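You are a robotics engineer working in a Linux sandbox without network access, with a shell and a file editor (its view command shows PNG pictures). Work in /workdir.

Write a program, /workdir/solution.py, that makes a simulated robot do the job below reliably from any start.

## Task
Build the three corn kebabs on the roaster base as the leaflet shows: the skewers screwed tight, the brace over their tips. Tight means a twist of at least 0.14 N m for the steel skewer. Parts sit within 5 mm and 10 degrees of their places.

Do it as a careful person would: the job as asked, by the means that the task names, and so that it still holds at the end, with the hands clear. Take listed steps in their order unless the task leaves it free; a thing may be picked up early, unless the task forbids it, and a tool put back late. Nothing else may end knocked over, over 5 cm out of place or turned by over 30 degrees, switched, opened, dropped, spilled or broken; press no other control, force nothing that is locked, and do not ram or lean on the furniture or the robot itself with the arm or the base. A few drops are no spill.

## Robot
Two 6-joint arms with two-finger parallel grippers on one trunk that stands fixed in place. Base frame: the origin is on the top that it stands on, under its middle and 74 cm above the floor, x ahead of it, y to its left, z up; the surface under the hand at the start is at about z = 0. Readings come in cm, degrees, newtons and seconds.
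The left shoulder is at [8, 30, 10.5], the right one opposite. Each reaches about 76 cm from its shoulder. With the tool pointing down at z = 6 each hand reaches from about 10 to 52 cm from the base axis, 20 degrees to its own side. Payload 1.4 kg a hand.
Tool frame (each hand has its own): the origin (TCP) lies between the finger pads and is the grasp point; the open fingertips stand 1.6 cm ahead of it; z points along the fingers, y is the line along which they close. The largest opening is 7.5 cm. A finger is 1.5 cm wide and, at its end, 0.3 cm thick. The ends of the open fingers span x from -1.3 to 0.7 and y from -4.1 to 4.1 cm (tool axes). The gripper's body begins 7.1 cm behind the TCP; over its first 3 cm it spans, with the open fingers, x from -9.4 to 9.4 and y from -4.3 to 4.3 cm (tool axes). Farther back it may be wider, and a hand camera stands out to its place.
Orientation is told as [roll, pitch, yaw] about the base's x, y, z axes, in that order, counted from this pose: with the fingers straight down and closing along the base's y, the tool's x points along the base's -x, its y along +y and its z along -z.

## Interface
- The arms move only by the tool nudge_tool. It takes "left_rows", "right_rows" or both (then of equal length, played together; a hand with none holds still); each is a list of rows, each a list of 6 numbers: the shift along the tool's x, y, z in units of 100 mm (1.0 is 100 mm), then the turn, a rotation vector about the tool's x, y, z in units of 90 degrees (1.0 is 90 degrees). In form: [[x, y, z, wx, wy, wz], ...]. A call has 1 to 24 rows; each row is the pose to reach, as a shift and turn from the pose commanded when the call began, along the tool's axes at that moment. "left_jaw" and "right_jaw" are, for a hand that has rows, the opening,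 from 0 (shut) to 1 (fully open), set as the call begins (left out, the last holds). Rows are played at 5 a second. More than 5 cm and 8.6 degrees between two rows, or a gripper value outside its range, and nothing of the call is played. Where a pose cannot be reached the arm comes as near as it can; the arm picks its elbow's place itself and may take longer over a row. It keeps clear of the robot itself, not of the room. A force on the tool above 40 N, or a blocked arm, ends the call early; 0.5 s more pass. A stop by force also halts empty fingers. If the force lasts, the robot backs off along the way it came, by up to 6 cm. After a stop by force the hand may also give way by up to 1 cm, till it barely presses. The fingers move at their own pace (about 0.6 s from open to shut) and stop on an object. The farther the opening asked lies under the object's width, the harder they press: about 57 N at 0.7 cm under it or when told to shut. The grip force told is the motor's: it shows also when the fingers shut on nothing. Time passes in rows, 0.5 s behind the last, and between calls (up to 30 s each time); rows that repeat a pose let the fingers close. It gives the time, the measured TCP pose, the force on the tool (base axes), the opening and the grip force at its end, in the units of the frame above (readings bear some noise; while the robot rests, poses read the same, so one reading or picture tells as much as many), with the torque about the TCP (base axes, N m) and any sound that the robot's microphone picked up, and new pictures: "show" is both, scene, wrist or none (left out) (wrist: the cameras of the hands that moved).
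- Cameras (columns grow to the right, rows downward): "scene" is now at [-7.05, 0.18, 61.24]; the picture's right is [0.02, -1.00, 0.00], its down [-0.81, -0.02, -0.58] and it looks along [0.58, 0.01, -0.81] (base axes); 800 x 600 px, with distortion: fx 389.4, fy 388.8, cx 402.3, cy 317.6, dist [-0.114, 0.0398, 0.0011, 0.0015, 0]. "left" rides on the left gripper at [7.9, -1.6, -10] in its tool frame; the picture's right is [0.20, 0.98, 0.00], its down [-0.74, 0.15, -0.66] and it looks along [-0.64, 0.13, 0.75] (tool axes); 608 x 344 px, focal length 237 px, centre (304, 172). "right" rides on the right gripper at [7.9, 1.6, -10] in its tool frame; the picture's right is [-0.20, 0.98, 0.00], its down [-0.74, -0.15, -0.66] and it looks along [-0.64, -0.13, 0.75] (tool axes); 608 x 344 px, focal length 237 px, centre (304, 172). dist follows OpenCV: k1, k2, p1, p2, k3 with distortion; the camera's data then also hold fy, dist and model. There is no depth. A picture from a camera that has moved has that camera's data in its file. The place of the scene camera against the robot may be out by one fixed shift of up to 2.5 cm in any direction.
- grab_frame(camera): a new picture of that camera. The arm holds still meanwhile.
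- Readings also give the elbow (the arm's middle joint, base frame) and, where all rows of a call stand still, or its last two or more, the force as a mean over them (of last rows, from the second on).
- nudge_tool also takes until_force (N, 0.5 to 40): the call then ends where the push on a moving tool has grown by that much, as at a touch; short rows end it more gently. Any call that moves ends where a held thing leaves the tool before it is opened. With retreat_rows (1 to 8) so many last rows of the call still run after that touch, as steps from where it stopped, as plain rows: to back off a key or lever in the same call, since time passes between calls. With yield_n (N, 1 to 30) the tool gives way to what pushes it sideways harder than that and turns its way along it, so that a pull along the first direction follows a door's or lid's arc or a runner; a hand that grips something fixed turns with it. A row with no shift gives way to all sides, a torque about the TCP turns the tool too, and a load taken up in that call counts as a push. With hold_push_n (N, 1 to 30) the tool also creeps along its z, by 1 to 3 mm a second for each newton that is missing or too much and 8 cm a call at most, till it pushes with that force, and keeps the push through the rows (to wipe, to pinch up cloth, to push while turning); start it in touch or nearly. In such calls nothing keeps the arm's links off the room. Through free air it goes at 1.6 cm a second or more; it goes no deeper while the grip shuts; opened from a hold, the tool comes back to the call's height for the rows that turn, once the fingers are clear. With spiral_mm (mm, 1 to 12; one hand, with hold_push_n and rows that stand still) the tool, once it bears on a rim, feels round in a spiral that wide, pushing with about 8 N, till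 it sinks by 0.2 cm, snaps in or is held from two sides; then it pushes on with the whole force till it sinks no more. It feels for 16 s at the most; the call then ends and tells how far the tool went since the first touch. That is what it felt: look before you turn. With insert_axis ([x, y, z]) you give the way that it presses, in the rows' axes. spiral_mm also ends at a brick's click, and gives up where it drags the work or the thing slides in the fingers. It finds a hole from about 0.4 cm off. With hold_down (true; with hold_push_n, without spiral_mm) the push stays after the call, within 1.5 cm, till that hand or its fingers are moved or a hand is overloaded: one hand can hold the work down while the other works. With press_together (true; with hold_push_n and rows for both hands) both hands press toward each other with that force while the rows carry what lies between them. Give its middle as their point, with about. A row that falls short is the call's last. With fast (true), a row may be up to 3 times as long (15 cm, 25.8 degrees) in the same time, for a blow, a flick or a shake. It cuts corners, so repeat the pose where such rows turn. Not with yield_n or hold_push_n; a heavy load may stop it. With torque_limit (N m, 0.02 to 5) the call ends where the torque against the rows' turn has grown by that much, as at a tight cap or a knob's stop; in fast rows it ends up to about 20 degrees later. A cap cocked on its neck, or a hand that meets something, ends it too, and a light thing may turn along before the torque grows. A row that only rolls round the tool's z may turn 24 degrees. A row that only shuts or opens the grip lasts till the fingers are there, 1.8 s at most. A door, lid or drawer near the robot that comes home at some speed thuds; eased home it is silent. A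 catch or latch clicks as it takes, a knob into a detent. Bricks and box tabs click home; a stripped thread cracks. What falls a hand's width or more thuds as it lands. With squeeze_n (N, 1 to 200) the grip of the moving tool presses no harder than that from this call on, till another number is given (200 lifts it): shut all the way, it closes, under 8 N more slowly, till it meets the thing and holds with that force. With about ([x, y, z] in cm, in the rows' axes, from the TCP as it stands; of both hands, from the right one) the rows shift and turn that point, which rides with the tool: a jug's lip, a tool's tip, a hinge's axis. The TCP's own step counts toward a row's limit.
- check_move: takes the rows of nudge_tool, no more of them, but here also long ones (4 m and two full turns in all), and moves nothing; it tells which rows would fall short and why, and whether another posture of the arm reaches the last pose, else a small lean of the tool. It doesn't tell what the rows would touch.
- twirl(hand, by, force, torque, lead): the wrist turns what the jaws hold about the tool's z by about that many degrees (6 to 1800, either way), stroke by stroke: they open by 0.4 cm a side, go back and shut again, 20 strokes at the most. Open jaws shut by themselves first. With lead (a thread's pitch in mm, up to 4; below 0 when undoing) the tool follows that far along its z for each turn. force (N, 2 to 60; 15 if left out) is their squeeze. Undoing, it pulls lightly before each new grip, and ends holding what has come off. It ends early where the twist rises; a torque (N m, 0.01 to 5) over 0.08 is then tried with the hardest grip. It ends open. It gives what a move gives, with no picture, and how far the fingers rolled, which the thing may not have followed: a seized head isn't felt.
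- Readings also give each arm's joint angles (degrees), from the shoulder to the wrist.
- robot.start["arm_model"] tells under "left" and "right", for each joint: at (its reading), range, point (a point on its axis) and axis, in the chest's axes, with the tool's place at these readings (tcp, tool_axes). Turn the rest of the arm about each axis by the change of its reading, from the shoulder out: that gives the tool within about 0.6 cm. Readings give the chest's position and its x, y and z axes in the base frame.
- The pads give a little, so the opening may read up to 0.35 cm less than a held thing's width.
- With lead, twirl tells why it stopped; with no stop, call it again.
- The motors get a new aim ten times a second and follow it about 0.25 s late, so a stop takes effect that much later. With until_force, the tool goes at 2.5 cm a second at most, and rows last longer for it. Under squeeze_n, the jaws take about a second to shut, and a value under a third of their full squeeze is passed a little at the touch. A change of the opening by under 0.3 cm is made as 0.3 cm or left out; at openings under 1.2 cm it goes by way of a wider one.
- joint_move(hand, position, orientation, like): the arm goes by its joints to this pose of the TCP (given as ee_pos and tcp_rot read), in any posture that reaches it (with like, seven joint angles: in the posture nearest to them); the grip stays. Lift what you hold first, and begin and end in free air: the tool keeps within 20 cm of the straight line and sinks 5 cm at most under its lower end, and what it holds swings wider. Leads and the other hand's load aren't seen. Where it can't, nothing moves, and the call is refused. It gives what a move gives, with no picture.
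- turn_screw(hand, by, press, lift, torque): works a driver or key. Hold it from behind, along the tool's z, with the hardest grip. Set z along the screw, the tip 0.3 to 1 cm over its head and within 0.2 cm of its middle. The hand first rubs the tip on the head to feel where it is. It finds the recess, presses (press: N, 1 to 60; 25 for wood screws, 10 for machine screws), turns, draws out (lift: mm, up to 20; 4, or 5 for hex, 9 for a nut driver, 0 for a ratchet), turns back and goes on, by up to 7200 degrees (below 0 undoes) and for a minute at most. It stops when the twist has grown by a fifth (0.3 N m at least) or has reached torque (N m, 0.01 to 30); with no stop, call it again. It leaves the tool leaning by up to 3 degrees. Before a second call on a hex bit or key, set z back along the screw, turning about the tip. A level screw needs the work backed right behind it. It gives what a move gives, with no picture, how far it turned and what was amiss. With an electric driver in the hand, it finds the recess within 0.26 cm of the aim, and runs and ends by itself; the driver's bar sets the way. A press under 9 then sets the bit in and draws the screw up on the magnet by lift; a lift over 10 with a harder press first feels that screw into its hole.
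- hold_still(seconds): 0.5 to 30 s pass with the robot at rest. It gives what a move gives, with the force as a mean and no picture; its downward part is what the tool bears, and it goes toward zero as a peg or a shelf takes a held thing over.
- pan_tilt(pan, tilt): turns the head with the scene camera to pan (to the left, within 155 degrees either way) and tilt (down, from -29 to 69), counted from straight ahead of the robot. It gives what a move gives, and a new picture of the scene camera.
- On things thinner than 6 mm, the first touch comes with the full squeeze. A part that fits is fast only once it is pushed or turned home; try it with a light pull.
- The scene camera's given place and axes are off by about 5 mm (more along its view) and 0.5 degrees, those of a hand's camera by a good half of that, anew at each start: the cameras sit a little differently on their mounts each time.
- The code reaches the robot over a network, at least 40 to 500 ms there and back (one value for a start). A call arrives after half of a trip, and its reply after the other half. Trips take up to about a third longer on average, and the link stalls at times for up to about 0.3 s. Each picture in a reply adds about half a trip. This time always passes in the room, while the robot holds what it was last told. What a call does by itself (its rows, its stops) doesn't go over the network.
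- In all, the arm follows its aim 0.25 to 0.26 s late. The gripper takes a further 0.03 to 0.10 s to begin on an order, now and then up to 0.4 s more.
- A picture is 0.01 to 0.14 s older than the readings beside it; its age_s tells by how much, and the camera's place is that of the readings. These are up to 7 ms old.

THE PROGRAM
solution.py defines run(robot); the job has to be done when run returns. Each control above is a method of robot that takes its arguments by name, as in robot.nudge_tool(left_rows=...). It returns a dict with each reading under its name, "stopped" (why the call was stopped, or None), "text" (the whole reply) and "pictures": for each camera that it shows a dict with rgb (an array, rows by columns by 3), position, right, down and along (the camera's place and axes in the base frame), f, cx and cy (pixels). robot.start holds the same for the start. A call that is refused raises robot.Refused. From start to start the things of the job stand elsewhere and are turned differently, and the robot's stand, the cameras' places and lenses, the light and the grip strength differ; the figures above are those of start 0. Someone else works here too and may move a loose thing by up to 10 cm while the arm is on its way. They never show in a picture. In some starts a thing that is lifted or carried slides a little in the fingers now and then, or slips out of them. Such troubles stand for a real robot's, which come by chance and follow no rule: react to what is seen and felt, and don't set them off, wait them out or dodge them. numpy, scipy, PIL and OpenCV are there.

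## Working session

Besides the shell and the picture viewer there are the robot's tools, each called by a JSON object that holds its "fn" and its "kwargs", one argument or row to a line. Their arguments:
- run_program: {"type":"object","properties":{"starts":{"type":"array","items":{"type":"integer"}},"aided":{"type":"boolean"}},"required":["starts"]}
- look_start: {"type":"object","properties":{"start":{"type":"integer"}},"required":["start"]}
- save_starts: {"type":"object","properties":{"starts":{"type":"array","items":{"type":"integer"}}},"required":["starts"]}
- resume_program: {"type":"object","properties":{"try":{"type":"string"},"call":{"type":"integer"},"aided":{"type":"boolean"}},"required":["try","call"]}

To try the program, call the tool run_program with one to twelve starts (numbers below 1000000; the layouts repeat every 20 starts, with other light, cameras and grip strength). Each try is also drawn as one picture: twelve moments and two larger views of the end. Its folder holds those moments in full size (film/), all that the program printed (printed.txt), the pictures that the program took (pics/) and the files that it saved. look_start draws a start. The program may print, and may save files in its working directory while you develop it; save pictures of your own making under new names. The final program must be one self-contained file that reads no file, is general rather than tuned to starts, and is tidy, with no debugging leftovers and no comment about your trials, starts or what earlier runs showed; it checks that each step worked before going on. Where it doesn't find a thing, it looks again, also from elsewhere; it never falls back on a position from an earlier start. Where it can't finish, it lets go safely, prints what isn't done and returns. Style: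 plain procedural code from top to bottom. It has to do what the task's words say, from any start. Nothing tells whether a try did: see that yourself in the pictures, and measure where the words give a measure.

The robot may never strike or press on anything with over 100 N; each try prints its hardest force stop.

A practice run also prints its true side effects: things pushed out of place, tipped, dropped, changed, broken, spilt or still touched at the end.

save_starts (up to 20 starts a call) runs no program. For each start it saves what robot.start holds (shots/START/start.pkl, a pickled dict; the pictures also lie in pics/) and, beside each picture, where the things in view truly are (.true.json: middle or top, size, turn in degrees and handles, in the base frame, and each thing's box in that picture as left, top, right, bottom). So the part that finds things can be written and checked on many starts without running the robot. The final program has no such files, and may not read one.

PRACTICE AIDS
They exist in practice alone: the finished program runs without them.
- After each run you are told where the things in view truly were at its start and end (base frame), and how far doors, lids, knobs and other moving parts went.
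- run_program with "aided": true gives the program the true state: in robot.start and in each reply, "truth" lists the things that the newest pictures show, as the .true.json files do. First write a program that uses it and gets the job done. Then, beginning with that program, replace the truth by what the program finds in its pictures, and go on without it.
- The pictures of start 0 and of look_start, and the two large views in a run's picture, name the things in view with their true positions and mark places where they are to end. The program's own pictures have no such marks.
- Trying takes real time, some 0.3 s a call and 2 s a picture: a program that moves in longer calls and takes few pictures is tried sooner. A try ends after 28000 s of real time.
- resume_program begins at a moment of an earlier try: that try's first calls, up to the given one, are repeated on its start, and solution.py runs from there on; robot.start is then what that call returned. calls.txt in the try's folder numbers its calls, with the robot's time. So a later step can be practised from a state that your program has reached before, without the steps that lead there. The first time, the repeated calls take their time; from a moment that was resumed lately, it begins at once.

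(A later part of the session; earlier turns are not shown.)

```bash
cd /workdir && cat src/g_room.py src/h_survey.py src/i_plan.py
```

```text
# ---------------------------------------------------------------- keeping clear of things

def balls(points, radius):
    """Obstacles are balls: rows of a middle and a radius."""
    points = np.reshape(points, (-1, 3))
    return np.c_[points, np.full(len(points), radius)]


NOTHING = np.zeros((0, 4))
PART_BALLS = {
    "skewer": np.vstack([balls(0.95 * UP, 1.4), balls(np.linspace(2.4 * UP, 13.3 * UP, 22), 0.25)]),
    "brace": np.vstack([balls(np.vstack(BRACE_PLATE)[::3] - 0.15 * UP, 0.2), balls(UP, 0.9), balls(3.1 * UP, 1.3)]),
    **{kind: np.vstack([balls(arc(radius - 0.5, 0, 330, 12) + z * UP, 0.5) for z in (0.5, height - 0.5)]
                       + [balls(height / 2 * UP, height / 2)]) for kind, (radius, height) in ROUNDS.items()}}
ROBOT_BALLS = np.vstack([balls(np.linspace([6, y, 2], [6, y, 12], 4), 4.5) for y in (30, -30)]
                        + [balls(np.linspace([-1, 0, 2], [-6, 0, 60], 16), 5)])
BODY_CORNERS = np.vstack([part.points for part in BODY_PARTS])
FINGER_EDGES = np.vstack([np.linspace(part.points[:4], part.points[4:8], 6).reshape(-1, 3) for part in FINGER_PARTS])
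JOINT_LEVERS = np.array([0.7, 0.7, 0.55, 0.4, 0.3, 0.2])  # cm for a degree


def balls_of(part):
    own = PART_BALLS[part.kind]
    return np.c_[part.x[:3] + own[:, :3] @ axes_of(part.x).T, own[:, 3]]


def base_balls():
    if S.base is None:
        return NOTHING
    return np.vstack([balls(arc(9.5, 0, 354, 60) + S.base[:3] + 1.2 * UP, 0.65), balls(studs(S.base) + 0.5 * UP, 1.4)])


def obstacles(hand, *without):
    """All that this hand could hit while the other one rests, but for the given parts."""
    other = HANDS[1 - HANDS.index(hand)]
    knots, (point, axes) = linkage(other, stance(other, *REST))[0], true_pose(other, stance(other, *REST))
    arm = [balls(np.linspace(knots[:-1], knots[1:], 5), 6), balls(point + (BODY_CORNERS * mirror(other)) @ axes.T, 3)]
    parts = [balls_of(part) for part in S.loose + S.built if not any(part is thing for thing in without)]
    return np.vstack([ROBOT_BALLS, S.fixed, base_balls()] + arm + parts)


def above_ground(points):
    """How far points are from the table and the boards."""
    gaps = points[:, 2]
    for x in S.boards:
        outside = abs((points - [x[0], x[1], 0]) @ about(2, x[2]))[:, :2] - x[3:5]
        gaps = np.minimum(gaps, np.maximum(outside.max(1), points[:, 2] - BOARD))
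    return gaps


def hull_gap(hull, points, radii):
    return ((points @ hull.equations[:, :3].T + hull.equations[:, 3]).max(1) - radii).min()


def clearance(hand, q, width, room, load=NOTHING):
    """How much more than the least safe gap the arm and its load (balls in tool axes) keep from everything."""
    if joint_room(q) < 0.5:
        return -np.inf
    knots, (point, axes) = linkage(hand, q)[0], true_pose(hand, q)
    limbs = balls(np.vstack([np.linspace(knots[1], knots[2], 5), knots[3]]), 4.5)
    cargo = np.c_[point + load[:, :3] @ axes.T, load[:, 3]]
    spheres = np.vstack([limbs, cargo])
    gaps = [(cdist(spheres[:, :3], room[:, :3]) - spheres[:, 3:] - room[:, 3]).min(),
            (above_ground(spheres[:, :3]) - spheres[:, 3]).min()]
    near = np.vstack([room[cdist(room[:, :3], [point - 7 * axes[:, 2]])[:, 0] < 20],
                      balls(np.linspace(knots[0], knots[1], 5), 3.5)])
    local = (near[:, :3] - point) @ axes * mirror(hand)
    folded = np.c_[local[:, 0], abs(local[:, 1]) - width / 2, local[:, 2]]
    gaps += [hull_gap(part, local, near[:, 3]) - 0.5 for part in BODY_PARTS]
    gaps += [hull_gap(part, folded, near[:, 3]) - 0.2 for part in FINGER_PARTS]
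    fingers = np.vstack([(FINGER_EDGES + [0, width / 2, 0]) * [1, side, 1] for side in (1, -1)])
    gaps += [above_ground(point + fingers @ axes.T).min() - 0.15,
             above_ground(point + (BODY_CORNERS * mirror(hand)) @ axes.T).min() - 0.5]
    return min(gaps)


def between(start, end):
    count = int(norm((end - start) * JOINT_LEVERS) / 1.5) + 2
    return np.linspace(start, end, count + 1)[1:]


def distance(start, end):
    return norm((end - start) * JOINT_LEVERS)


def sprout(hand, tree, target):
    """A chain of the tree made longer by a random posture: close by, or high above the way to the target."""
    if S.chance.random() < 0.6:
        chain = tree[S.chance.integers(len(tree))]
        point, axes = true_pose(hand, chain[-1])
        return chain + [joints_for(hand, point + S.chance.normal(2 * UP, 3), turn(S.chance.normal(0, 10, 3)) @ axes)]
    first, last = forward(hand, tree[0][0])[0], forward(hand, target)[0]
    point = first + (last - first) * S.chance.uniform(-0.1, 0.7) + S.chance.normal(0, 4, 3)
    point[2] = S.chance.uniform(10, 28)
    q = joints_for(hand, point, tool_axes(bearing(point - shoulder(hand)) + S.chance.uniform(-50, 50), S.chance.uniform(0, 50)))
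    return min(tree, key=lambda chain: distance(chain[-1], q)) + [q]


def route(hand, start, end, width, load):
    """A short chain of postures with free ways between them; the margin may shrink only at its ends."""
    room = obstacles(hand)
    ends = [(q, clearance(hand, q, width, room, load)) for q in (start, end)]

    def free(q):
        margin = min(1.5, *(gap - 0.15 + 0.1 * distance(q, posture) for posture, gap in ends))
        return clearance(hand, q, width, room, load) > margin

    def passable(first, last):
        return free(last) and all(map(free, S.chance.permutation(between(first, last))))

    if passable(start, end):
        return [end]
    trees, found = ([[start]], [[end]]), []
    for k in range(1500):
        own, other = trees[k % 2], trees[1 - k % 2]
        chain = sprout(hand, own, other[0][0])
        if passable(*chain[-2:]):
            own.append(chain)
            partner = min(other, key=lambda rest: distance(rest[-1], chain[-1]))
            if passable(chain[-1], partner[-1]):
                found.append(partner + chain[::-1] if k % 2 else chain + partner[::-1])
        if len(found) > 2 or found and k > 100:
            break
    if not found:
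        raise Trouble(f"the {hand} hand finds no free way")
    chain = min(found, key=lambda chain: sum(map(distance, chain, chain[1:])))
    for _ in range(2):
        rest, chain = [q for a, b in zip(chain, chain[1:]) for q in ((a + b) / 2, b)], chain[:1]
        while rest:
            k = next(k for k in reversed(range(len(rest))) if k == 0 or passable(chain[-1], rest[k]))
            chain, rest = chain + [rest[k]], rest[k + 1:]
        chain.reverse()
    return chain[1:]


def load_of(part):
    """The balls of a held part in tool axes, also as they would be if it slid down in the fingers."""
    if part is None:
        return NOTHING
    own = np.vstack([PART_BALLS[part.kind], PART_BALLS[part.kind][::2] - [0, 0, 1.2, 0]])
    return np.c_[(own[:, :3] - part.grasp[0]) @ part.grasp[1], own[:, 3]]


def travel(hand, end, width=None):
    """Takes the hand, with what it holds, round all obstacles to a posture."""
    rest(HANDS[1 - HANDS.index(hand)]) if distance(end, stance(hand, *REST)) > 1 else None
    for q in route(hand, S.goal[hand], end, max(opening(hand), width or 0), load_of(S.held[hand])):
        stopped = follow(hand, between(S.goal[hand], q), step=4 if S.held[hand] is None else 3, jaw=width)
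        if stopped:
            raise Trouble(f"the {hand} hand was stopped on its way: {stopped}")


def rest(hand):
    if distance(S.goal[hand], stance(hand, *REST)) > 1:
        travel(hand, stance(hand, *REST))
        anchor(hand)

# ---------------------------------------------------------------- looking over the table

# Where a hand looks from: bearing (inward) and distance from its foot, height, yaw (inward) and pitch.
REST = (-10, 24, 20, 0, 20)
SURVEY = [(-35, 24, 16, 0, 0), (-35, 34, 20, 10, 22), (-20, 26, 17, -70, 10), (-15, 16, 12.5, 0, -15),
          (0, 23, 16.5, 0, 0), (0, 33, 20, 0, 20), (15, 37, 20.5, -40, 30), (10, 25, 17, 80, 15),
          (25, 42, 20.5, 20, 35), (30, 30, 26, -20, 30), (42, 40, 20, -25, 32), (47, 33, 18.5, 30, 18),
          (35, 25, 16, -60, 0), (50, 17, 12.5, 10, -12)]


def stance(hand, swing, distance, height, yaw, pitch):
    swing, yaw = -SIDE[hand] * swing, -SIDE[hand] * yaw
    point = shoulder(hand) * [1, 1, 0] + distance * heading(swing) + height * UP
    return joints_for(hand, point, tool_axes(swing + yaw, pitch))


def rising(hand, point, axes, height):
    """A path straight up; the fingers swing outward as far as the wrist needs it."""
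    path, outward = [], bearing(point - shoulder(hand))
    for z in np.linspace(point[2], height, int(abs(height - point[2])) + 2)[1:]:
        for _ in range(40):
            q = joints_for(hand, np.r_[point[:2], z], axes)
            if joint_room(q) > 2:
                break
            axes = turn(2 * heading(outward - 90)) @ axes
        path.append(q)
    return path


def survey():
    """Pictures from many postures of both arms, and from the head with the arms here and there."""
    for hand in HANDS:
        follow(hand, rising(hand, *goal(hand), 20), step=2.5)
        follow(hand, [stance(hand, *REST)])
        anchor(hand)
    views = [look("scene")]
    for hand in HANDS:
        for number, place in enumerate(SURVEY + [REST]):
            follow(hand, [stance(hand, *place)], step=4.5)
            views.append(look(hand))
            if number in (1, 12):
                views.append(look("scene"))
    return views

# ---------------------------------------------------------------- planning grasps
# A grasp is the tool's pose in the axes of the part. A site is where a part is to go on.

PAD = np.array([-0.15, 0, 0.8])  # the point of the finger pads through which a part's axis runs
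WIDTHS = {"skewer": 2 * ROD, "brace": 2 * KNOB_RADIUS, **{kind: 2 * radius + 0.1 for kind, (radius, _) in ROUNDS.items()}}
PLAY = 1.6  # how much wider than a part the fingers open round it
HOVER = 1.3  # how far above its site a part is lined up


def grasp_at(height, pitch, spin=0.0):
    axes = tool_axes(spin, pitch)
    return height * UP - axes @ PAD, axes


def grasp_height(kind, pitch):
    """Rounds are held as low as the fingertips allow, skewers so that the camera sees the nut."""
    cosine, sine = np.cos(np.radians(pitch)), abs(np.sin(np.radians(pitch)))
    if kind in ROUNDS:
        return 0.8 * cosine + 1.05 * sine + 0.25
    return 3.3 if kind == "brace" else float(np.clip(3.7 / max(sine, 0.1), 5.5, 8.0))


def posture(hand, point, axes, grasp):
    """The joint angles at which a part in this grasp has this pose."""
    return joints_for(hand, point + axes @ grasp[0], axes @ grasp[1])


def ease(q):
    """How comfortable a posture is."""
    return min(joint_room(q), 15) / 30 - abs(q[5]) / 200 - abs(q[4]) / 200


def way_in(hand, q, width, room):
    """A posture a little way off, from which the open hand has a straight way to this one."""
    point, axes = true_pose(hand, q)
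    back = unit(axes[:, 0] * [1, 1, 0])
    for up, aside in ((4.5, 0), (4, 3), (4, -3), (8.5, 0), (1.5, 5), (3, -7), (1.5, -7), (6, -5), (6, 5)):
        path = line(hand, (point, axes), (point + up * UP + aside * back, axes))
        if (joint_room(path[-1]) > 2 and min(clearance(hand, path[-1], w, room) for w in (0, width)) > 0.7
                and all(clearance(hand, q, width, room) > 0 for q in path)):
            return path[-1]
    return None


def picks(hand, part, pitch):
    """Yields ways to take hold of a part with the fingers at this pitch to its axis, best first."""
    room, others, options = obstacles(hand), obstacles(hand, part), []
    places = [part.x]
    if part.kind in ROUNDS and axis_of(part.x)[2] < 0.5:
        places.append(place_of(part.x[:3] + axis_of(part.x) * ROUNDS[part.kind][1], axes_of(part.x) @ about(0, 180)))
    for x, spin in product(places, range(0, 360, 10)):
        for higher, play in ((0, PLAY), (0, 1.0), (0.35, 1.0)):
            grasp = grasp_at(grasp_height(part.kind, pitch) + higher, pitch, spin)
            q, width = posture(hand, x[:3], axes_of(x), grasp), WIDTHS[part.kind] + play
            if joint_room(q) > 3 and clearance(hand, q, width, room) > 0:
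                lifted = posture(hand, x[:3] + UP, axes_of(x), grasp)
                score = min(clearance(hand, lifted, width, others), 1) + ease(q) + play / 2 - higher
                options.append(SimpleNamespace(hand=hand, part=part, x=x, grasp=grasp, q=q, width=width, score=score))
                break
    for option in sorted(options, key=lambda option: -option.score):
        if clearance(hand, posture(hand, option.x[:3] + 2.5 * UP, axes_of(option.x), option.grasp), 0, others) > 0:
            option.entry = way_in(hand, option.q, option.width, room)
            if option.entry is not None:
                yield option


def plan_mount(hand, kind, grasp, site, first=False):
    """The part's axes with which it best goes down onto a site, and how low it gets; or None."""
    room, width, best = obstacles(hand), WIDTHS[kind] + 1.2, None
    heights = np.linspace(site.top[2] + HOVER, site.seat, int(2 * (site.top[2] + HOVER - site.seat)) + 2)
    for yaw in site.yaws:
        path, gaps = [posture(hand, np.r_[site.top[:2], heights[0]], about(2, yaw), grasp)], []
        while joint_room(path[-1]) > 3 and len(gaps) < len(heights):
            gaps.append(clearance(hand, path[-1], width, room))
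            if gaps[-1] < 0:
                gaps.pop()
                break
            path.append(posture(hand, np.r_[site.top[:2], heights[min(len(gaps), len(heights) - 1)]], about(2, yaw), grasp))
        if gaps and heights[len(gaps) - 1] <= site.seat + site.slide + 0.01:
            low = heights[len(gaps) - 1]
            score = ease(path[0]) + min(gaps[0], 2) / 2 + min(np.median(gaps), 1) - 0.4 * low
            if best is None or score > best.score:
                best = SimpleNamespace(axes=about(2, yaw), low=low, score=score)
            if first:
                break
    return best


def nearer_first(point):
    return sorted(HANDS, key=lambda hand: norm(point - shoulder(hand)))


def plan_direct(part, site):
    """A pick with which the part can go straight onto the site, or None."""
    pitches = (30, 35, 25, 40, 44, 20, 50, 57, 65) if axis_of(part.x)[2] > 0.5 else (65, 58, 72)
    for pitch, hand in product(pitches, nearer_first(part.x[:3])):
        for pick in picks(hand, part, pitch):
            if plan_mount(hand, part.kind, pick.grasp, site, True):
                return pick
            if part.kind != "brace":
                break
    return None


def free_spots(part):
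    """Level places with room all round, those in front of the base first."""
    points = lattice((14, 2), (44, 2), 0) + [28, 0, 0]
    room = np.vstack([obstacles(hand, part) for hand in HANDS])
    room = room[room[:, 2] - room[:, 3] < 4]
    reach = abs(PART_BALLS[part.kind][:, :2]).max() + 1.5
    for point in sorted(points, key=lambda point: norm(point - S.base[:3] + [16, 0, 0])):
        on_board = above_ground(point + np.vstack([arc(reach), np.zeros(3)]) + 0.5 * UP) < 0
        if (on_board.all() or not on_board.any()) and (cdist([point[:2]], room[:, :2]) - room[:, 3]).min() > reach + 1.5:
            yield point + BOARD * on_board[0] * UP


def plan_put(hand, part, grasp, spot):
    """Yields places at the spot where a part in this grasp can be let go, upright or on its side."""
    room, spin = obstacles(hand, part), bearing(grasp[1][:, 1]) - 90
    outward = bearing(spot - shoulder(hand))
    for lying, swing in product((0, 90) if part.kind in ROUNDS else (0,), (0, -30, 30, -60, 60, -90, 90, 180)):
        axes = about(2, outward + swing) @ about(1, lying) @ about(2, -spin)
        x = place_of(spot + UP * (ROUNDS[part.kind][0] if lying else 0), axes)
        path = [posture(hand, x[:3] + z * UP, axes, grasp) for z in (0.1, 2, 4)]
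        if all(joint_room(q) > 3 and clearance(hand, q, WIDTHS[part.kind] + 1.2, room) > 0 for q in path):
            yield x


def plan_relay(part, site):
    """A pick, and a place to set the part down from where it can go straight onto the site; or None."""
    pitches = (20, 0, 35, -20, 10, -10, -30) if axis_of(part.x)[2] > 0.5 else (60, 75, 90)
    options = [pick for pitch, hand in product(pitches, nearer_first(part.x[:3])) for pick in islice(picks(hand, part, pitch), 1)]
    for spot in islice(free_spots(part), 0, 90, 3) if options else ():
        for pick in options[:4]:
            for x in islice(plan_put(pick.hand, part, pick.grasp, spot), 0, 5 if part.kind == "brace" or axis_of(part.x)[2] < 0.5 else 1):
                was, part.x = part.x, x
                onward = plan_direct(part, site)
                part.x = was
                if onward:
                    return pick, x
    return None


def plan_strokes(skewer, height, pitches, width, least):
    """The hand, grasp and range of yaws with the longest clockwise stroke about a skewer; or None."""
    options = []
    for hand, pitch in product(HANDS, pitches):
        room, grasp = obstacles(hand), grasp_at(height, pitch)
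        yaws = np.arange(175, -180, -5) + bearing(skewer.x[:3] - shoulder(hand))
        path = [posture(hand, skewer.x[:3], about(2, yaw), grasp) for yaw in yaws]
        free = [joint_room(q) > 3 and clearance(hand, q, width, room) > 0.15 for q in path]
        edges = np.flatnonzero(np.diff(np.r_[0, free, 0])).reshape(-1, 2)
        for first, end in edges[edges[:, 1] - edges[:, 0] > least / 5]:
            options.append(SimpleNamespace(hand=hand, grasp=grasp, yaws=yaws[first:end], path=path[first:end]))
    for option in sorted(options, key=lambda option: -len(option.yaws)):
        for option.door in np.argsort(abs(np.arange(len(option.yaws)) - len(option.yaws) / 2)):
            option.entry = way_in(option.hand, option.path[option.door], width, obstacles(option.hand))
            if option.entry is not None:
                return option
    return None


def site_for(kind, k):
    """Where a part goes on at stud k: the top, the seat's height and how far the part may slide to it by itself."""
    feet, yaws = studs(S.base), range(0, 360, 10)
    tip = (BOSS_TOP + SKEWER) * UP
    if kind == "skewer":
        return SimpleNamespace(top=feet[k] + STUD_TOP * UP, seat=feet[k][2] + BOSS_TOP, slide=0, yaws=yaws)
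    seat = S.base[2] + S.skewers[k].stack
    if kind == "brace":
        return SimpleNamespace(top=S.base[:3] + tip, seat=seat + 0.1, slide=0.7, yaws=S.base[5] + 120 * np.arange(3))
    return SimpleNamespace(top=feet[k] + tip, seat=seat + 0.3, slide=4.2, yaws=yaws)
```

```bash
cd /workdir && cat src/b_view.py src/f_find.py
```

```text
# ---------------------------------------------------------------- pictures, and fitting shapes to them

# The right hand's camera and the straight edges of its open gripper, in tool axes.
# The left hand is the mirror image. The first five edges ride with the finger at -y.
CAMERA_EYE = np.array([7.86, 1.63, -10.01])
CAMERA_AXES = turn([-29.499, -36.244, 96.816])
GRIPPER_EDGES = np.array([
    [0.88, -3.90, 0.82, 0.86, -4.32, -1.43], [0.88, -4.41, -1.78, 0.88, -5.74, -4.90],
    [0.84, -5.88, -5.32, 0.84, -5.88, -6.94], [-0.59, -3.72, 1.12, -4.19, -3.72, -3.77],
    [0.78, -2.62, -6.51, 0.77, -0.68, -6.51], [0.85, 3.92, 0.72, 0.86, 4.29, -1.35],
    [0.84, 4.45, -1.83, 0.88, 5.98, -5.56], [0.84, 6.05, -5.75, 0.86, 6.03, -6.31],
    [-1.02, 3.71, 1.51, -4.97, 3.77, -5.07], [-0.06, 0.24, -7.12, -0.05, 2.78, -7.12]]).reshape(-1, 2, 3)


def box(xs, ys, zs):
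    return [[x, y, z] for x in xs for y in ys for z in zs]


# The convex parts of that hand; a finger is given as when it is shut.
FINGER_WAIST = box((-3.6, 0.9), (0, 1.15), (-2.6,))
FINGER_PARTS = [ConvexHull(box((-1.0, 0.9), (0, 0.3), (1.6,)) + FINGER_WAIST),
                ConvexHull(FINGER_WAIST + box((-9.4, 0.9), (0, 2.3), (-5.5, -7.1)))]
BODY_PARTS = [ConvexHull(box((-9.4, 0.9), (-4.3, 4.3), (-6.4, -10.2))),
              ConvexHull(box((-8, -0.8), (-2, 2), (-10, -20)) + box((-6.4, -2.4), (-3.6, 3.6), (-10, -20))),
              ConvexHull(box((6.8, 10), (0.1, 3.3), (-9.1, -12.3))),
              ConvexHull(box((-2,), (-0.2, 0.8), (-11, -12.1)) + box((7,), (1, 2), (-10.8, -11.9)))]


def mirror(hand):
    return np.array([1.0, -SIDE[hand], 1.0])


def camera_on_tool(hand, mount):
    flip = mirror(hand)
    return CAMERA_EYE * flip + mount[:3], turn(mount[3:6]) @ (flip[:, None] * CAMERA_AXES * [flip[1], 1, 1])


def project(view, points):
    local = (np.asarray(points) - view.eye) @ view.axes
    return local[..., :2] / np.maximum(local[..., 2:], 0.5) * view.f + view.middle


def rays(view, pixels):
    flat = (np.asarray(pixels, float) - view.middle) / view.f
    return unit(np.concatenate([flat, np.ones_like(flat[..., :1])], -1) @ view.axes.T)


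def at_height(view, pixels, height):
    ray = rays(view, pixels)
    return view.eye + ray * (height - view.eye[2]) / np.minimum(ray[..., 2:], -1e-3)


def sample(image, pixels):
    """The image's values at an array of pixel places (zero outside)."""
    row = pixels.astype(np.float32).reshape(1, -1, 2)
    values = [cv2.remap(image, row[:, k:k + 30000], None, cv2.INTER_LINEAR) for k in range(0, row.shape[1], 30000)]
    return np.concatenate(values, 1).reshape(pixels.shape[:-1] + image.shape[2:]).astype(np.float32)


def make_view(name, picture, arms):
    """A picture, free of distortion, with the pose of its camera. arms: each hand's joints and opening."""
    rgb, middle = picture["rgb"], np.array([picture["cx"], picture["cy"]]) - 0.5
    frame = np.ones(rgb.shape[:2], np.uint8)
    if picture.get("dist") is not None:
        lens = np.array([[picture["f"], 0, middle[0]], [0, picture["fy"], middle[1]], [0, 0, 1]])
        plain = np.array([[picture["f"], 0, middle[0]], [0, picture["f"], middle[1]], [0, 0, 1]])
        maps = cv2.initUndistortRectifyMap(lens, np.array(picture["dist"]), None, plain, rgb.shape[1::-1], cv2.CV_32FC1)
        rgb, frame = cv2.remap(rgb, *maps, cv2.INTER_CUBIC), cv2.remap(frame, *maps, cv2.INTER_NEAREST)
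    left, _, right = np.linalg.svd(np.array([picture["right"], picture["down"], picture["along"]]).T)
    view = SimpleNamespace(name=name, image=cv2.GaussianBlur(rgb, (0, 0), 0.5), frame=frame, middle=middle, arms=arms,
                           told=(np.array(picture["position"], float), left @ right, picture["f"]))
    place_view(view)
    return view


def camera_pose(view, fault, slack=0.0):
    """The eye, axes and focal length of a view, given the faults of its arm or of the head."""
    eye, axes, f = view.told
    if view.name == "scene":
        return eye + fault[:3], turn(fault[3:6]) @ axes, f
    point, tool = true_pose(view.name, view.arms[view.name][0] + slack, fault)
    eye, axes = camera_on_tool(view.name, fault[16:22])
    return point + tool @ eye, tool @ axes, f * (1 + fault[22])


def hide(view, points):
    """Marks the part of a picture that these points span as covered."""
    cv2.fillConvexPoly(view.free, cv2.convexHull(np.round(project(view, points)).astype(np.int32)), 0)
    view.fields = {}


def place_view(view, slack=0.0):
    """Works out the camera's pose, and which part of its picture the robot does not cover."""
    view.eye, view.axes, view.f = camera_pose(view, S.fault[view.name], slack)
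    view.free = view.frame.copy()
    for hand in HANDS if view.name == "scene" else [view.name]:
        q, width = view.arms[hand]
        view.tool = true_pose(hand, q + slack)
        parts = [(part.points + [0, width / 2, 0]) * [1, side, 1] for part in FINGER_PARTS for side in (1, -1)]
        for part in parts + [part.points for part in BODY_PARTS[:4 if view.name == "scene" else 1]]:
            hide(view, view.tool[0] + (part * mirror(hand)) @ view.tool[1].T)
        if view.name == "scene":
            knots = np.vstack([shoulder(hand) * [1, 1, 0], linkage(hand, q)[0][:4]])
            girth = unit(lattice((1, 1), (1, 1), (1, 1)))
            for ends, radius in zip(zip(knots, knots[1:]), (4.5, 4.2, 3.6, 3.6)):
                hide(view, np.vstack([end + radius * girth for end in ends]))
    view.free = cv2.erode(view.free, np.ones((3, 3)))


def shows(view, points):
    """Whether the points lie in the part of the picture that is not covered."""
    points = np.reshape(points, (-1, 3))
    return (sample(view.free, project(view, points)) > 0.5) & ((points - view.eye) @ view.axes[:, 2] > 3)


def nearest_views(views, point, count=8):
    return sorted([view for view in views if shows(view, point)[0]], key=lambda v: norm(v.eye - point) / v.f)[:count]


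def rim(centre, axis, radius, eye, part="all", count=16):
    """Points on a circle: all of it, or the arc that is near to or far from the eye."""
    toward = eye - centre - axis * ((eye - centre) @ axis) + 1e-6
    first = unit(toward)
    limit = np.arccos(min(radius / norm(toward), 0.99))
    if part == "all":
        angles = np.linspace(-np.pi, np.pi, 2 * count, endpoint=False)
    elif part == "near":
        angles = np.linspace(-0.9, 0.9, count) * limit
    else:
        angles = np.pi + np.linspace(-0.95, 0.95, count) * (np.pi - limit)
    return centre + radius * (np.outer(np.cos(angles), first) + np.outer(np.sin(angles), np.cross(axis, first)))


def flanks(foot, axis, radius, low, high, eye, count=6):
    """The two straight outlines of a cylinder."""
    across = unit(np.cross(axis, eye - foot)) * radius
    line = foot + np.outer(np.linspace(low, high, count), axis)
    return [line + across, line - across]


def outline(view, shape, x):
    """The pixels of a shape's curves, their normals and where each curve ends."""
    curves = [project(view, curve) for curve in shape(x, view)]
    normals = [unit(np.gradient(curve, axis=0)[:, ::-1] * [1, -1]) for curve in curves]
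    return np.vstack(curves), np.vstack(normals), np.cumsum([len(curve) for curve in curves])


def nearest_edges(view, shape, x, span):
    """For each point of the outline, the edge of the picture across it, and that edge's weight."""
    pixels, normals, ends = outline(view, shape, x)
    steps = np.arange(-span - 1, span + 1.01, 0.5)
    places = pixels[:, None] + steps[:, None] * normals[:, None]
    profiles = sample(view.image, places)
    slopes = np.split(profiles[:, 2:] - profiles[:, :-2], ends[:-1])
    slopes = np.linalg.norm(np.vstack([cv2.blur(part, (1, 3), borderType=cv2.BORDER_REPLICATE) for part in slopes]), axis=2)
    peaks = (slopes[:, 1:-1] >= slopes[:, 2:]) & (slopes[:, 1:-1] >= slopes[:, :-2])
    best = (peaks * np.sqrt(slopes[:, 1:-1]) * np.exp(-0.5 * (steps[2:-2] / span) ** 2)).argmax(1)
    before, top, after = (slopes[np.arange(len(best)), best + k] for k in range(3))
    offsets = steps[best + 2] + 0.25 * np.clip((before - after) / (before - 2 * top + after - 1e-6), -2, 2)
    seen = sample(view.free, places).min(1) > 0.99
    return pixels + offsets[:, None] * normals, normals, seen * peaks.any(1) * np.clip((top - 3) / 12, 0, 1), seen


def fit(views, shape, start, spread, spans=(4, 3, 2, 1.5), prior=None):
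    """The parameters that lay a shape's curves on the pictures' edges, and the share that then lies on one."""
    x, spread = np.array(start, float), np.array(spread, float)
    prior = x.copy() if prior is None else prior
    loose = np.flatnonzero(spread)
    for span in spans:
        targets, normals, weights, seen = map(np.concatenate, zip(*[nearest_edges(v, shape, x, span) for v in views]))
        trials = np.vstack([x, x + 0.01 * np.diag(spread)[loose]])
        pixels = np.array([np.vstack([project(v, np.vstack(shape(trial, v))) for v in views]) for trial in trials])
        slope = ((pixels[1:] - pixels[0]) * normals).sum(2).T * 100
        gap = ((targets - pixels[0]) * normals).sum(1)
        step = np.zeros(len(loose))
        for _ in range(4):
            weighted = slope.T * weights / (1 + ((gap - slope @ step) * 3 / span) ** 2)
            step = np.linalg.solve(weighted @ slope + np.eye(len(loose)),
                                   weighted @ gap - (x - prior)[loose] / spread[loose])
        x[loose] += step * spread[loose]
    return x, float((weights * (abs(gap - slope @ step) < 0.8)).sum() / max(seen.sum(), 0.2 * len(seen)))


def edge_field(view, blur):
    """The direction of the edges near each pixel (as a doubled angle), of length 1000 at a clear edge."""
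    if blur not in view.fields:
        gx, gy = cv2.Sobel(view.image, cv2.CV_32F, 1, 0) / 8, cv2.Sobel(view.image, cv2.CV_32F, 0, 1) / 8
        xx, xy, yy = (gx * gx).sum(2), (gx * gy).sum(2), (gy * gy).sum(2)
        field = np.dstack([xx - yy, 2 * xy]) * (view.free / (xx + yy + 60))[..., None]
        view.fields[blur] = (cv2.GaussianBlur(field, (0, 0), blur) * 1000).astype(np.int16)
    return view.fields[blur]


def along_edges(view, pixels, directions, blur):
    """From 1 where an edge runs in the given direction to -1 where one runs across it."""
    field, (u, v) = sample(edge_field(view, blur), pixels) / 1000, np.moveaxis(unit(directions), -1, 0)
    return field[..., 0] * (v * v - u * u) - field[..., 1] * 2 * u * v


def lie_along(views, points, tangents, blur):
    """How well each row of points, with its tangents, lies along the pictures' edges."""
    total = 0
    for view in views:
        pixels = project(view, points)
        total = total + along_edges(view, pixels, project(view, points + 0.05 * tangents) - pixels, blur).mean(-1)
    return total / max(len(views), 1)


def lattice(*ranges):
    """All combinations of offsets; a range is (reach, step), or 0 for none."""
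    axes = [np.arange(-r[0], r[0] + 1e-6, r[1]) if r else [0.0] for r in ranges]
    return np.stack(np.meshgrid(*axes, indexing="ij"), -1).reshape(-1, len(ranges))


def match(views, shape, x, offsets, blur=1.0):
    """How well the shape lies along edges at each of these small changes of its parameters."""
    x, used, total = np.array(x, float), np.flatnonzero(offsets.any(0)), 0
    for view in views:
        pixels, normals, _ = outline(view, shape, x)
        slope = [project(view, np.vstack(shape(x + 0.01 * np.eye(len(x))[k], view))) - pixels for k in used]
        places = pixels + np.tensordot(offsets[:, used], np.array(slope).reshape(len(used), len(pixels), 2) * 100, 1)
        total = total + along_edges(view, places, normals[:, ::-1] * [1, -1], blur).mean(1)
    return total / len(views)


def search(views, shape, x, offsets, blur=1.0):
    scores = match(views, shape, x, offsets, blur)
    return x + offsets[scores.argmax()], float(scores.max())


# ---------------------------------------------------------------- finding the parts

def on_table(points):
    return (points[..., 0] > 5) & (points[..., 0] < 65) & (abs(points[..., 1]) < 72)


def dark_dots(view):
    """The pixels of dark dots as big as a round's hole, with bright all round them."""
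    if not hasattr(view, "dots"):
        bright = view.image.max(2).astype(np.float32)
        soft = cv2.GaussianBlur(bright, (0, 0), 1.0 if view.name == "scene" else 1.6)
        low = (soft == cv2.erode(soft, np.ones((5, 5)))) & (bright < 0.7 * cv2.dilate(bright, np.ones((13, 13))) - 5)
        pixels = np.argwhere(low & (view.free > 0))[:, ::-1].astype(float)
        places = at_height(view, pixels, 2.5)
        pixels, places = pixels[on_table(places)], places[on_table(places)]
        star = np.multiply.outer(np.linspace(0.35, 0.9, 6), [heading(a)[:2] for a in range(0, 360, 30)])
        scale = view.f / ((places - view.eye) @ view.axes[:, 2])
        view.dots = pixels
        if len(pixels):
            around = sample(bright, pixels[:, None, None] + scale[:, None, None, None] * star).max(1).min(1)
            view.dots = pixels[sample(bright, pixels) < 0.68 * around - 5]
    return view.dots


def hole_places(views):
    """Where dark dots of the pictures meet at the height of a round, best first."""
    heights = np.arange(0.3, 4.4, 0.1)
    views = [view for view in views if len(dark_dots(view))]
    if not views:
        return np.zeros((0, 3))
    points = np.vstack([np.stack([at_height(view, view.dots, z) for z in heights], 1) for view in views])
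    votes = -0.05 * abs(heights - 2.7)
    for view in views:
        gaps = KDTree(view.dots).query(project(view, points), distance_upper_bound=8)[0]
        votes = votes + np.exp(-0.5 * (gaps / 1.3) ** 2) * (0.5 if view.name == "scene" else 1)
    return peaks(points[np.arange(len(points)), votes.argmax(1)], votes.max(1), 1.2, 1.6, 50)


def peaks(points, scores, apart, least, most):
    """The best points, each some way from the better ones."""
    found = []
    while len(found) < most and scores.max() > least:
        found.append(points[scores.argmax()])
        scores = np.where(np.linalg.norm(points - found[-1], axis=1) < apart, -np.inf, scores)
    return found


def best_turn(views, pivot, curves, turns):
    """With which of the turns about a pivot these curves best lie along edges, and how well."""
    points, tangents = np.vstack(curves), np.vstack([np.gradient(curve, axis=0) for curve in curves])
    points, tangents = pivot + points @ turns.transpose(0, 2, 1), tangents @ turns.transpose(0, 2, 1)
    scores = lie_along(views, points, tangents, 1.3)
    return turns[scores.argmax()], scores.max()


def has_colour(kind, rgb):
    """Whether these colours are those of the side of such a round."""
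    red, green = np.moveaxis(np.log((rgb[..., :2] + 5) / (rgb[..., 1:] + 5)), -1, 0)
    glare = rgb[..., 1] > 235
    if kind == "corn":
        return (red > 0.05 - 0.1 * glare) & (red < 0.36) & (green > 0.5 + 0.5 * red - 0.25 * glare)
    return (red < 0.06) & (green > 0.35) & ~glare if kind == "zucchini" else red > 0.38


def colour_places(views, kind):
    """Where most pictures show the colour of such a round."""
    points = lattice((30, 0.6), (72, 0.6), 0) + [35, 0, 1.7]
    votes, seen = np.zeros(len(points)), np.zeros(len(points))
    for view in views:
        coloured = cv2.blur(has_colour(kind, view.image + np.float32(0)).astype(np.float32), (7, 7))
        visible = shows(view, points)
        votes, seen = votes + visible * sample(coloured, project(view, points)), seen + visible
    return peaks(points, votes / (seen + 1), 3, 0.3, 12)


def coloured(kind, views, curves):
    """The share of a curve in each picture that has the colour of such a round."""
    hits = np.concatenate([has_colour(kind, sample(view.image, project(view, curve)))[shows(view, curve)]
                           for view, curve in zip(views, curves)])
    return hits.sum() / (len(hits) + 1)


def likeness(views, kind, x, share):
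    """Above 1 if a shape that was fitted with this share of edges truly is such a part."""
    if kind not in ROUNDS:
        return share / 0.5
    (radius, height), axis = ROUNDS[kind], axis_of(x)
    centre = x[:3] + axis * height / 2
    side = coloured(kind, views, [rim(centre, axis, radius, view.eye, "near")[3:-3] for view in views])
    around = coloured(kind, views, [rim(centre, unit(view.eye - centre), radius + 1.3, view.eye) for view in views])
    S.col = side - around  #dev
    return min(share / 0.55, (side - around) / 0.3)


def part_at(views, kind, x):
    """Fits a part to the pictures, beginning at the place x."""
    spread = [0.3] * 3 + {"skewer": [2, 2, 0], "brace": [5, 5, 5]}.get(kind, [8, 8, 0])
    x, share = fit(views, SHAPES[kind], x, spread, (3, 2, 1.5, 1.5))
    part = SimpleNamespace(kind=kind, x=x, share=share, likeness=likeness(views, kind, x, share))
    part.col = getattr(S, "col", 0)  #dev
    return part


def middle(part):
    return part.x[:3] + axis_of(part.x) * (ROUNDS[part.kind][1] / 2 if part.kind in ROUNDS else 1)


def underside(part):
    radius, height = ROUNDS.get(part.kind, (0, 0))
    axis = axis_of(part.x)
    return part.x[2] + min(0, height * axis[2]) - radius * norm(axis[:2])


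def level(part):
    """A round that leans by less than a board's edge would make it lean lies flat."""
    if part.kind in ROUNDS and norm(part.x[3:5]) < 11:
        part.x = np.r_[middle(part) - ROUNDS[part.kind][1] / 2 * UP, 0, 0, 0]
    return part


def add_best(parts, guesses):
    """Adds the best of the guesses, if it is good, rests on the table or a board, and nothing else lies there."""
    guesses = [guess for guess in guesses if guess.likeness > 1 and -0.6 < underside(guess) < BOARD + 0.5]
    if guesses:
        best = max(guesses, key=lambda guess: guess.share)
        if all(norm(middle(best) - middle(part)) > 2.5 for part in parts):
            parts.append(level(best))


def find_rounds(views, holes, parts):
    """Most rounds show their hole; those that do not are found by their colour."""
    turns = np.array([axes_of(x) for x in lattice(0, 0, 0, (40, 8), (40, 8), 0)])
    for hole in holes:
        near, guesses = nearest_views(views, hole, 6), []
        for kind, (radius, height) in ROUNDS.items():
            axes, score = best_turn(near, hole, [arc(min(radius, 2.15))], turns)
            if score > 0.2:
                guesses.append(part_at(near, kind, place_of(hole - height * axes[:, 2], axes)))
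        add_best(parts, guesses)
    offsets = lattice((1.5, 0.25), (1.5, 0.25), (0.75, 0.25), 0, 0, 0)
    leans = np.c_[np.zeros((23, 3)), np.vstack([np.zeros(3), arc(28, 0, 324, 10), arc(90, 0, 165, 12)])]
    for kind, (radius, height) in ROUNDS.items():
        for point in colour_places(views, kind) if count(parts, kind) < 3 * LAYERS.count(kind) else []:
            if all(norm(point - middle(part)) > 3.2 for part in parts):
                near = nearest_views(views, point, 6)
                tries = [search(near, SHAPES[kind], x + np.r_[point - axis_of(x) * height / 2, 0, 0, 0], offsets)
                         for x in leans]
                add_best(parts, [part_at(near, kind, max(tries, key=lambda found: found[1])[0])])


def find_brace(views, holes, parts):
    """Any hole that is not a round's may be one of the brace's three."""
    turns = np.array([axes_of(x) for x in lattice(0, 0, 0, (16, 8), (16, 8), (178, 4))])
    curves, guesses = [curve - [STUD_CIRCLE, 0, PLATE] for curve in BRACE_PLATE], []
    for hole in [hole for hole in holes if all(norm(hole - middle(part)) > 2 for part in parts)][:16]:
        axes, score = best_turn(nearest_views(views, hole, 6), hole, curves, turns)
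        if score > 0.12:
            x = place_of(hole - axes @ [STUD_CIRCLE, 0, PLATE], axes)
            guesses.append(part_at(nearest_views(views, x[:3]), "brace", x))
    add_best(parts, guesses)


def find_skewers(views, parts):
    """Skewers that stand show as upright lines in all pictures."""
    feet = lattice((30, 0.3), (66, 0.3), 0) + [35, 0, 0]
    votes, seen = np.zeros(len(feet)), np.zeros(len(feet))
    for view in views:
        visible = shows(view, feet + 5 * UP)
        if visible.any():
            votes[visible] += lie_along([view], feet[visible, None] + np.outer([4.5, 7, 9.5, 12], UP), UP, 2)
        seen += visible
    for foot in peaks(feet, votes / (seen + 3), 2, 0.12, 10):
        near = nearest_views(views, foot + 4 * UP)
        x, _ = search(near, rod_shape, np.r_[foot, 0, 0, 0], lattice((0.5, 0.1), (0.5, 0.1), 0, 0, 0, 0))
        add_best(parts, [part_at(near, "skewer", np.r_[x[:2], height, 0, 0, 0]) for height in (0, BOARD)])


def count(parts, kind):
    return sum(part.kind == kind for part in parts)


def find_parts(views):
    parts, holes = [], hole_places(views)
    find_skewers(views, parts)
    find_rounds(views, holes, parts)
    find_brace(views, holes, parts)
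    return parts


def find_base(views):
    """The big dark dish, or None."""
    middles, ring = lattice((22, 0.8), (36, 0.8), 0) + [36, 0, RIM_TOP], arc(9.7)
    scores = lie_along(views, middles[:, None] + ring, np.cross(UP, ring), 2.5)
    guesses = []
    for point in peaks(middles, scores, 4, 0, 3):
        near = nearest_views(views, point, 10)
        x, _ = search(near, lambda x, view: base_shape(x, view)[:2], np.r_[point[:2], np.zeros(4)],
                      lattice((0.8, 0.1), (0.8, 0.1), 0, 0, 0, 0))
        bosses = [arc(1.4) + [STUD_CIRCLE, 0, BOSS_TOP]]
        axes, _ = best_turn(near, x[:3], [bosses[0] @ about(2, 120 * k) for k in range(3)],
                            np.array([about(2, yaw) for yaw in range(-60, 60, 2)]))
        guesses.append(fit(near, base_shape, place_of(x[:3], axes), [0.3, 0.3, 0.1, 0, 0, 3]))
    x, share = max(guesses, key=lambda guess: guess[1], default=(None, 0))
    S.share = [g[1] for g in guesses]  #dev
    return x if share > 0.3 else None


def find_leaflet(views):
    """Balls that fill the leaflet, which is the steep plane on which most of the spots above the table lie."""
    spots, chance = S.spots[S.spots[:, 2] > 2], np.random.default_rng(0)
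    corners = spots[chance.integers(len(spots), size=(500, 3))]
    normals = unit(np.cross(corners[:, 1] - corners[:, 0], corners[:, 2] - corners[:, 0]))
    on_plane = abs(np.einsum("nij,nj->ni", spots - corners[:, :1], normals)) < 0.3
    spots = spots[on_plane[(on_plane.sum(1) * (abs(abs(normals[:, 2]) - 0.4) < 0.35)).argmax()]]
    normal = np.linalg.svd(spots - spots.mean(0), full_matrices=False)[2][2]
    normal *= np.sign(normal[2])
    across = unit(np.cross(UP, normal))
    slope, spread = np.cross(normal, across), (spots - spots.mean(0)) @ across
    foot = spots.mean(0) - slope * spots[:, 2].mean() / slope[2] + across * (spread.min() + spread.max()) / 2

    def sides(x, view):
        return [foot + (x[0] + side) * across + np.linspace(2 * slope, 28 * slope, 20) for side in (21, -21)]

    x, share = search(views, sides, [0], lattice((5, 0.1)), 1.5)
    S.leaf = x, share, foot + x * across + 15.3 * slope  #dev
    grid = lattice((20, 2), (16, 2), 0) + [x[0], 16, -1.4]
    return balls(foot + grid @ [across, slope, normal], 2.0)


def find_board(views, side):
    """The middle, yaw and half sides of the cutting board on this side of the base."""
    sizes = np.array([13.0, 12.0])
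    corners = np.array([[1, 1], [-1, 1], [-1, -1], [1, -1], [1, 1]])

    def shape(x, view=None):
        points = np.c_[corners * x[3:5], np.zeros(5)] @ about(2, x[2]).T + [x[0], x[1], BOARD]
        return [np.linspace(a, b, 18)[1:-1] for a, b in zip(points, points[1:])]

    middles = lattice((12, 1), (12, 1), 0) + S.base[:3] + [0, 27 * side, 0]
    near, scores = nearest_views(views, middles.mean(0), 10), []
    for yaw in range(-20, 21, 4):
        curves = shape(np.r_[0, 0, yaw, sizes])
        tangents = np.vstack([np.gradient(curve, axis=0) for curve in curves])
        scores.append(lie_along(near, middles[:, None] + np.vstack(curves), tangents, 4))
    yaw, best = np.unravel_index(np.argmax(scores), np.shape(scores))
    x, _ = search(near, shape, np.r_[middles[best, :2], 4 * yaw - 20, sizes], lattice(*[(1, 0.5)] * 2, (3, 1), *[(1, 0.5)] * 2), 2.5)
    x, share = fit(near, shape, x, [0.5, 0.5, 2, 0.3, 0.3], (6, 4, 3, 2))
    S.share = share  #dev
    return x


def map_table(views):
    """Finds all that stands on the table."""
    S.base, S.loose = find_base(views), find_parts(views)
    if S.base is None:
        raise Trouble("the roaster base is not found")
    S.boards = [find_board(views, side) for side in (1, -1)]
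    known = np.vstack([find_leaflet([view for view in views if view.name == "scene"])] + [balls(part.x[:3], 0.7) for part in S.loose if part.kind == "skewer"])
    spots = S.spots[S.spots[:, 2] > 1.7]
    explained = np.vstack([known, base_balls()] + [balls_of(part) for part in S.loose])
    spots = spots[(cdist(spots, explained[:, :3]) - explained[:, 3]).min(1) > 2]
    S.fixed = np.vstack([known, balls(spots[(cdist(spots, spots) < 4).sum(1) > 3], 1.8)])
```

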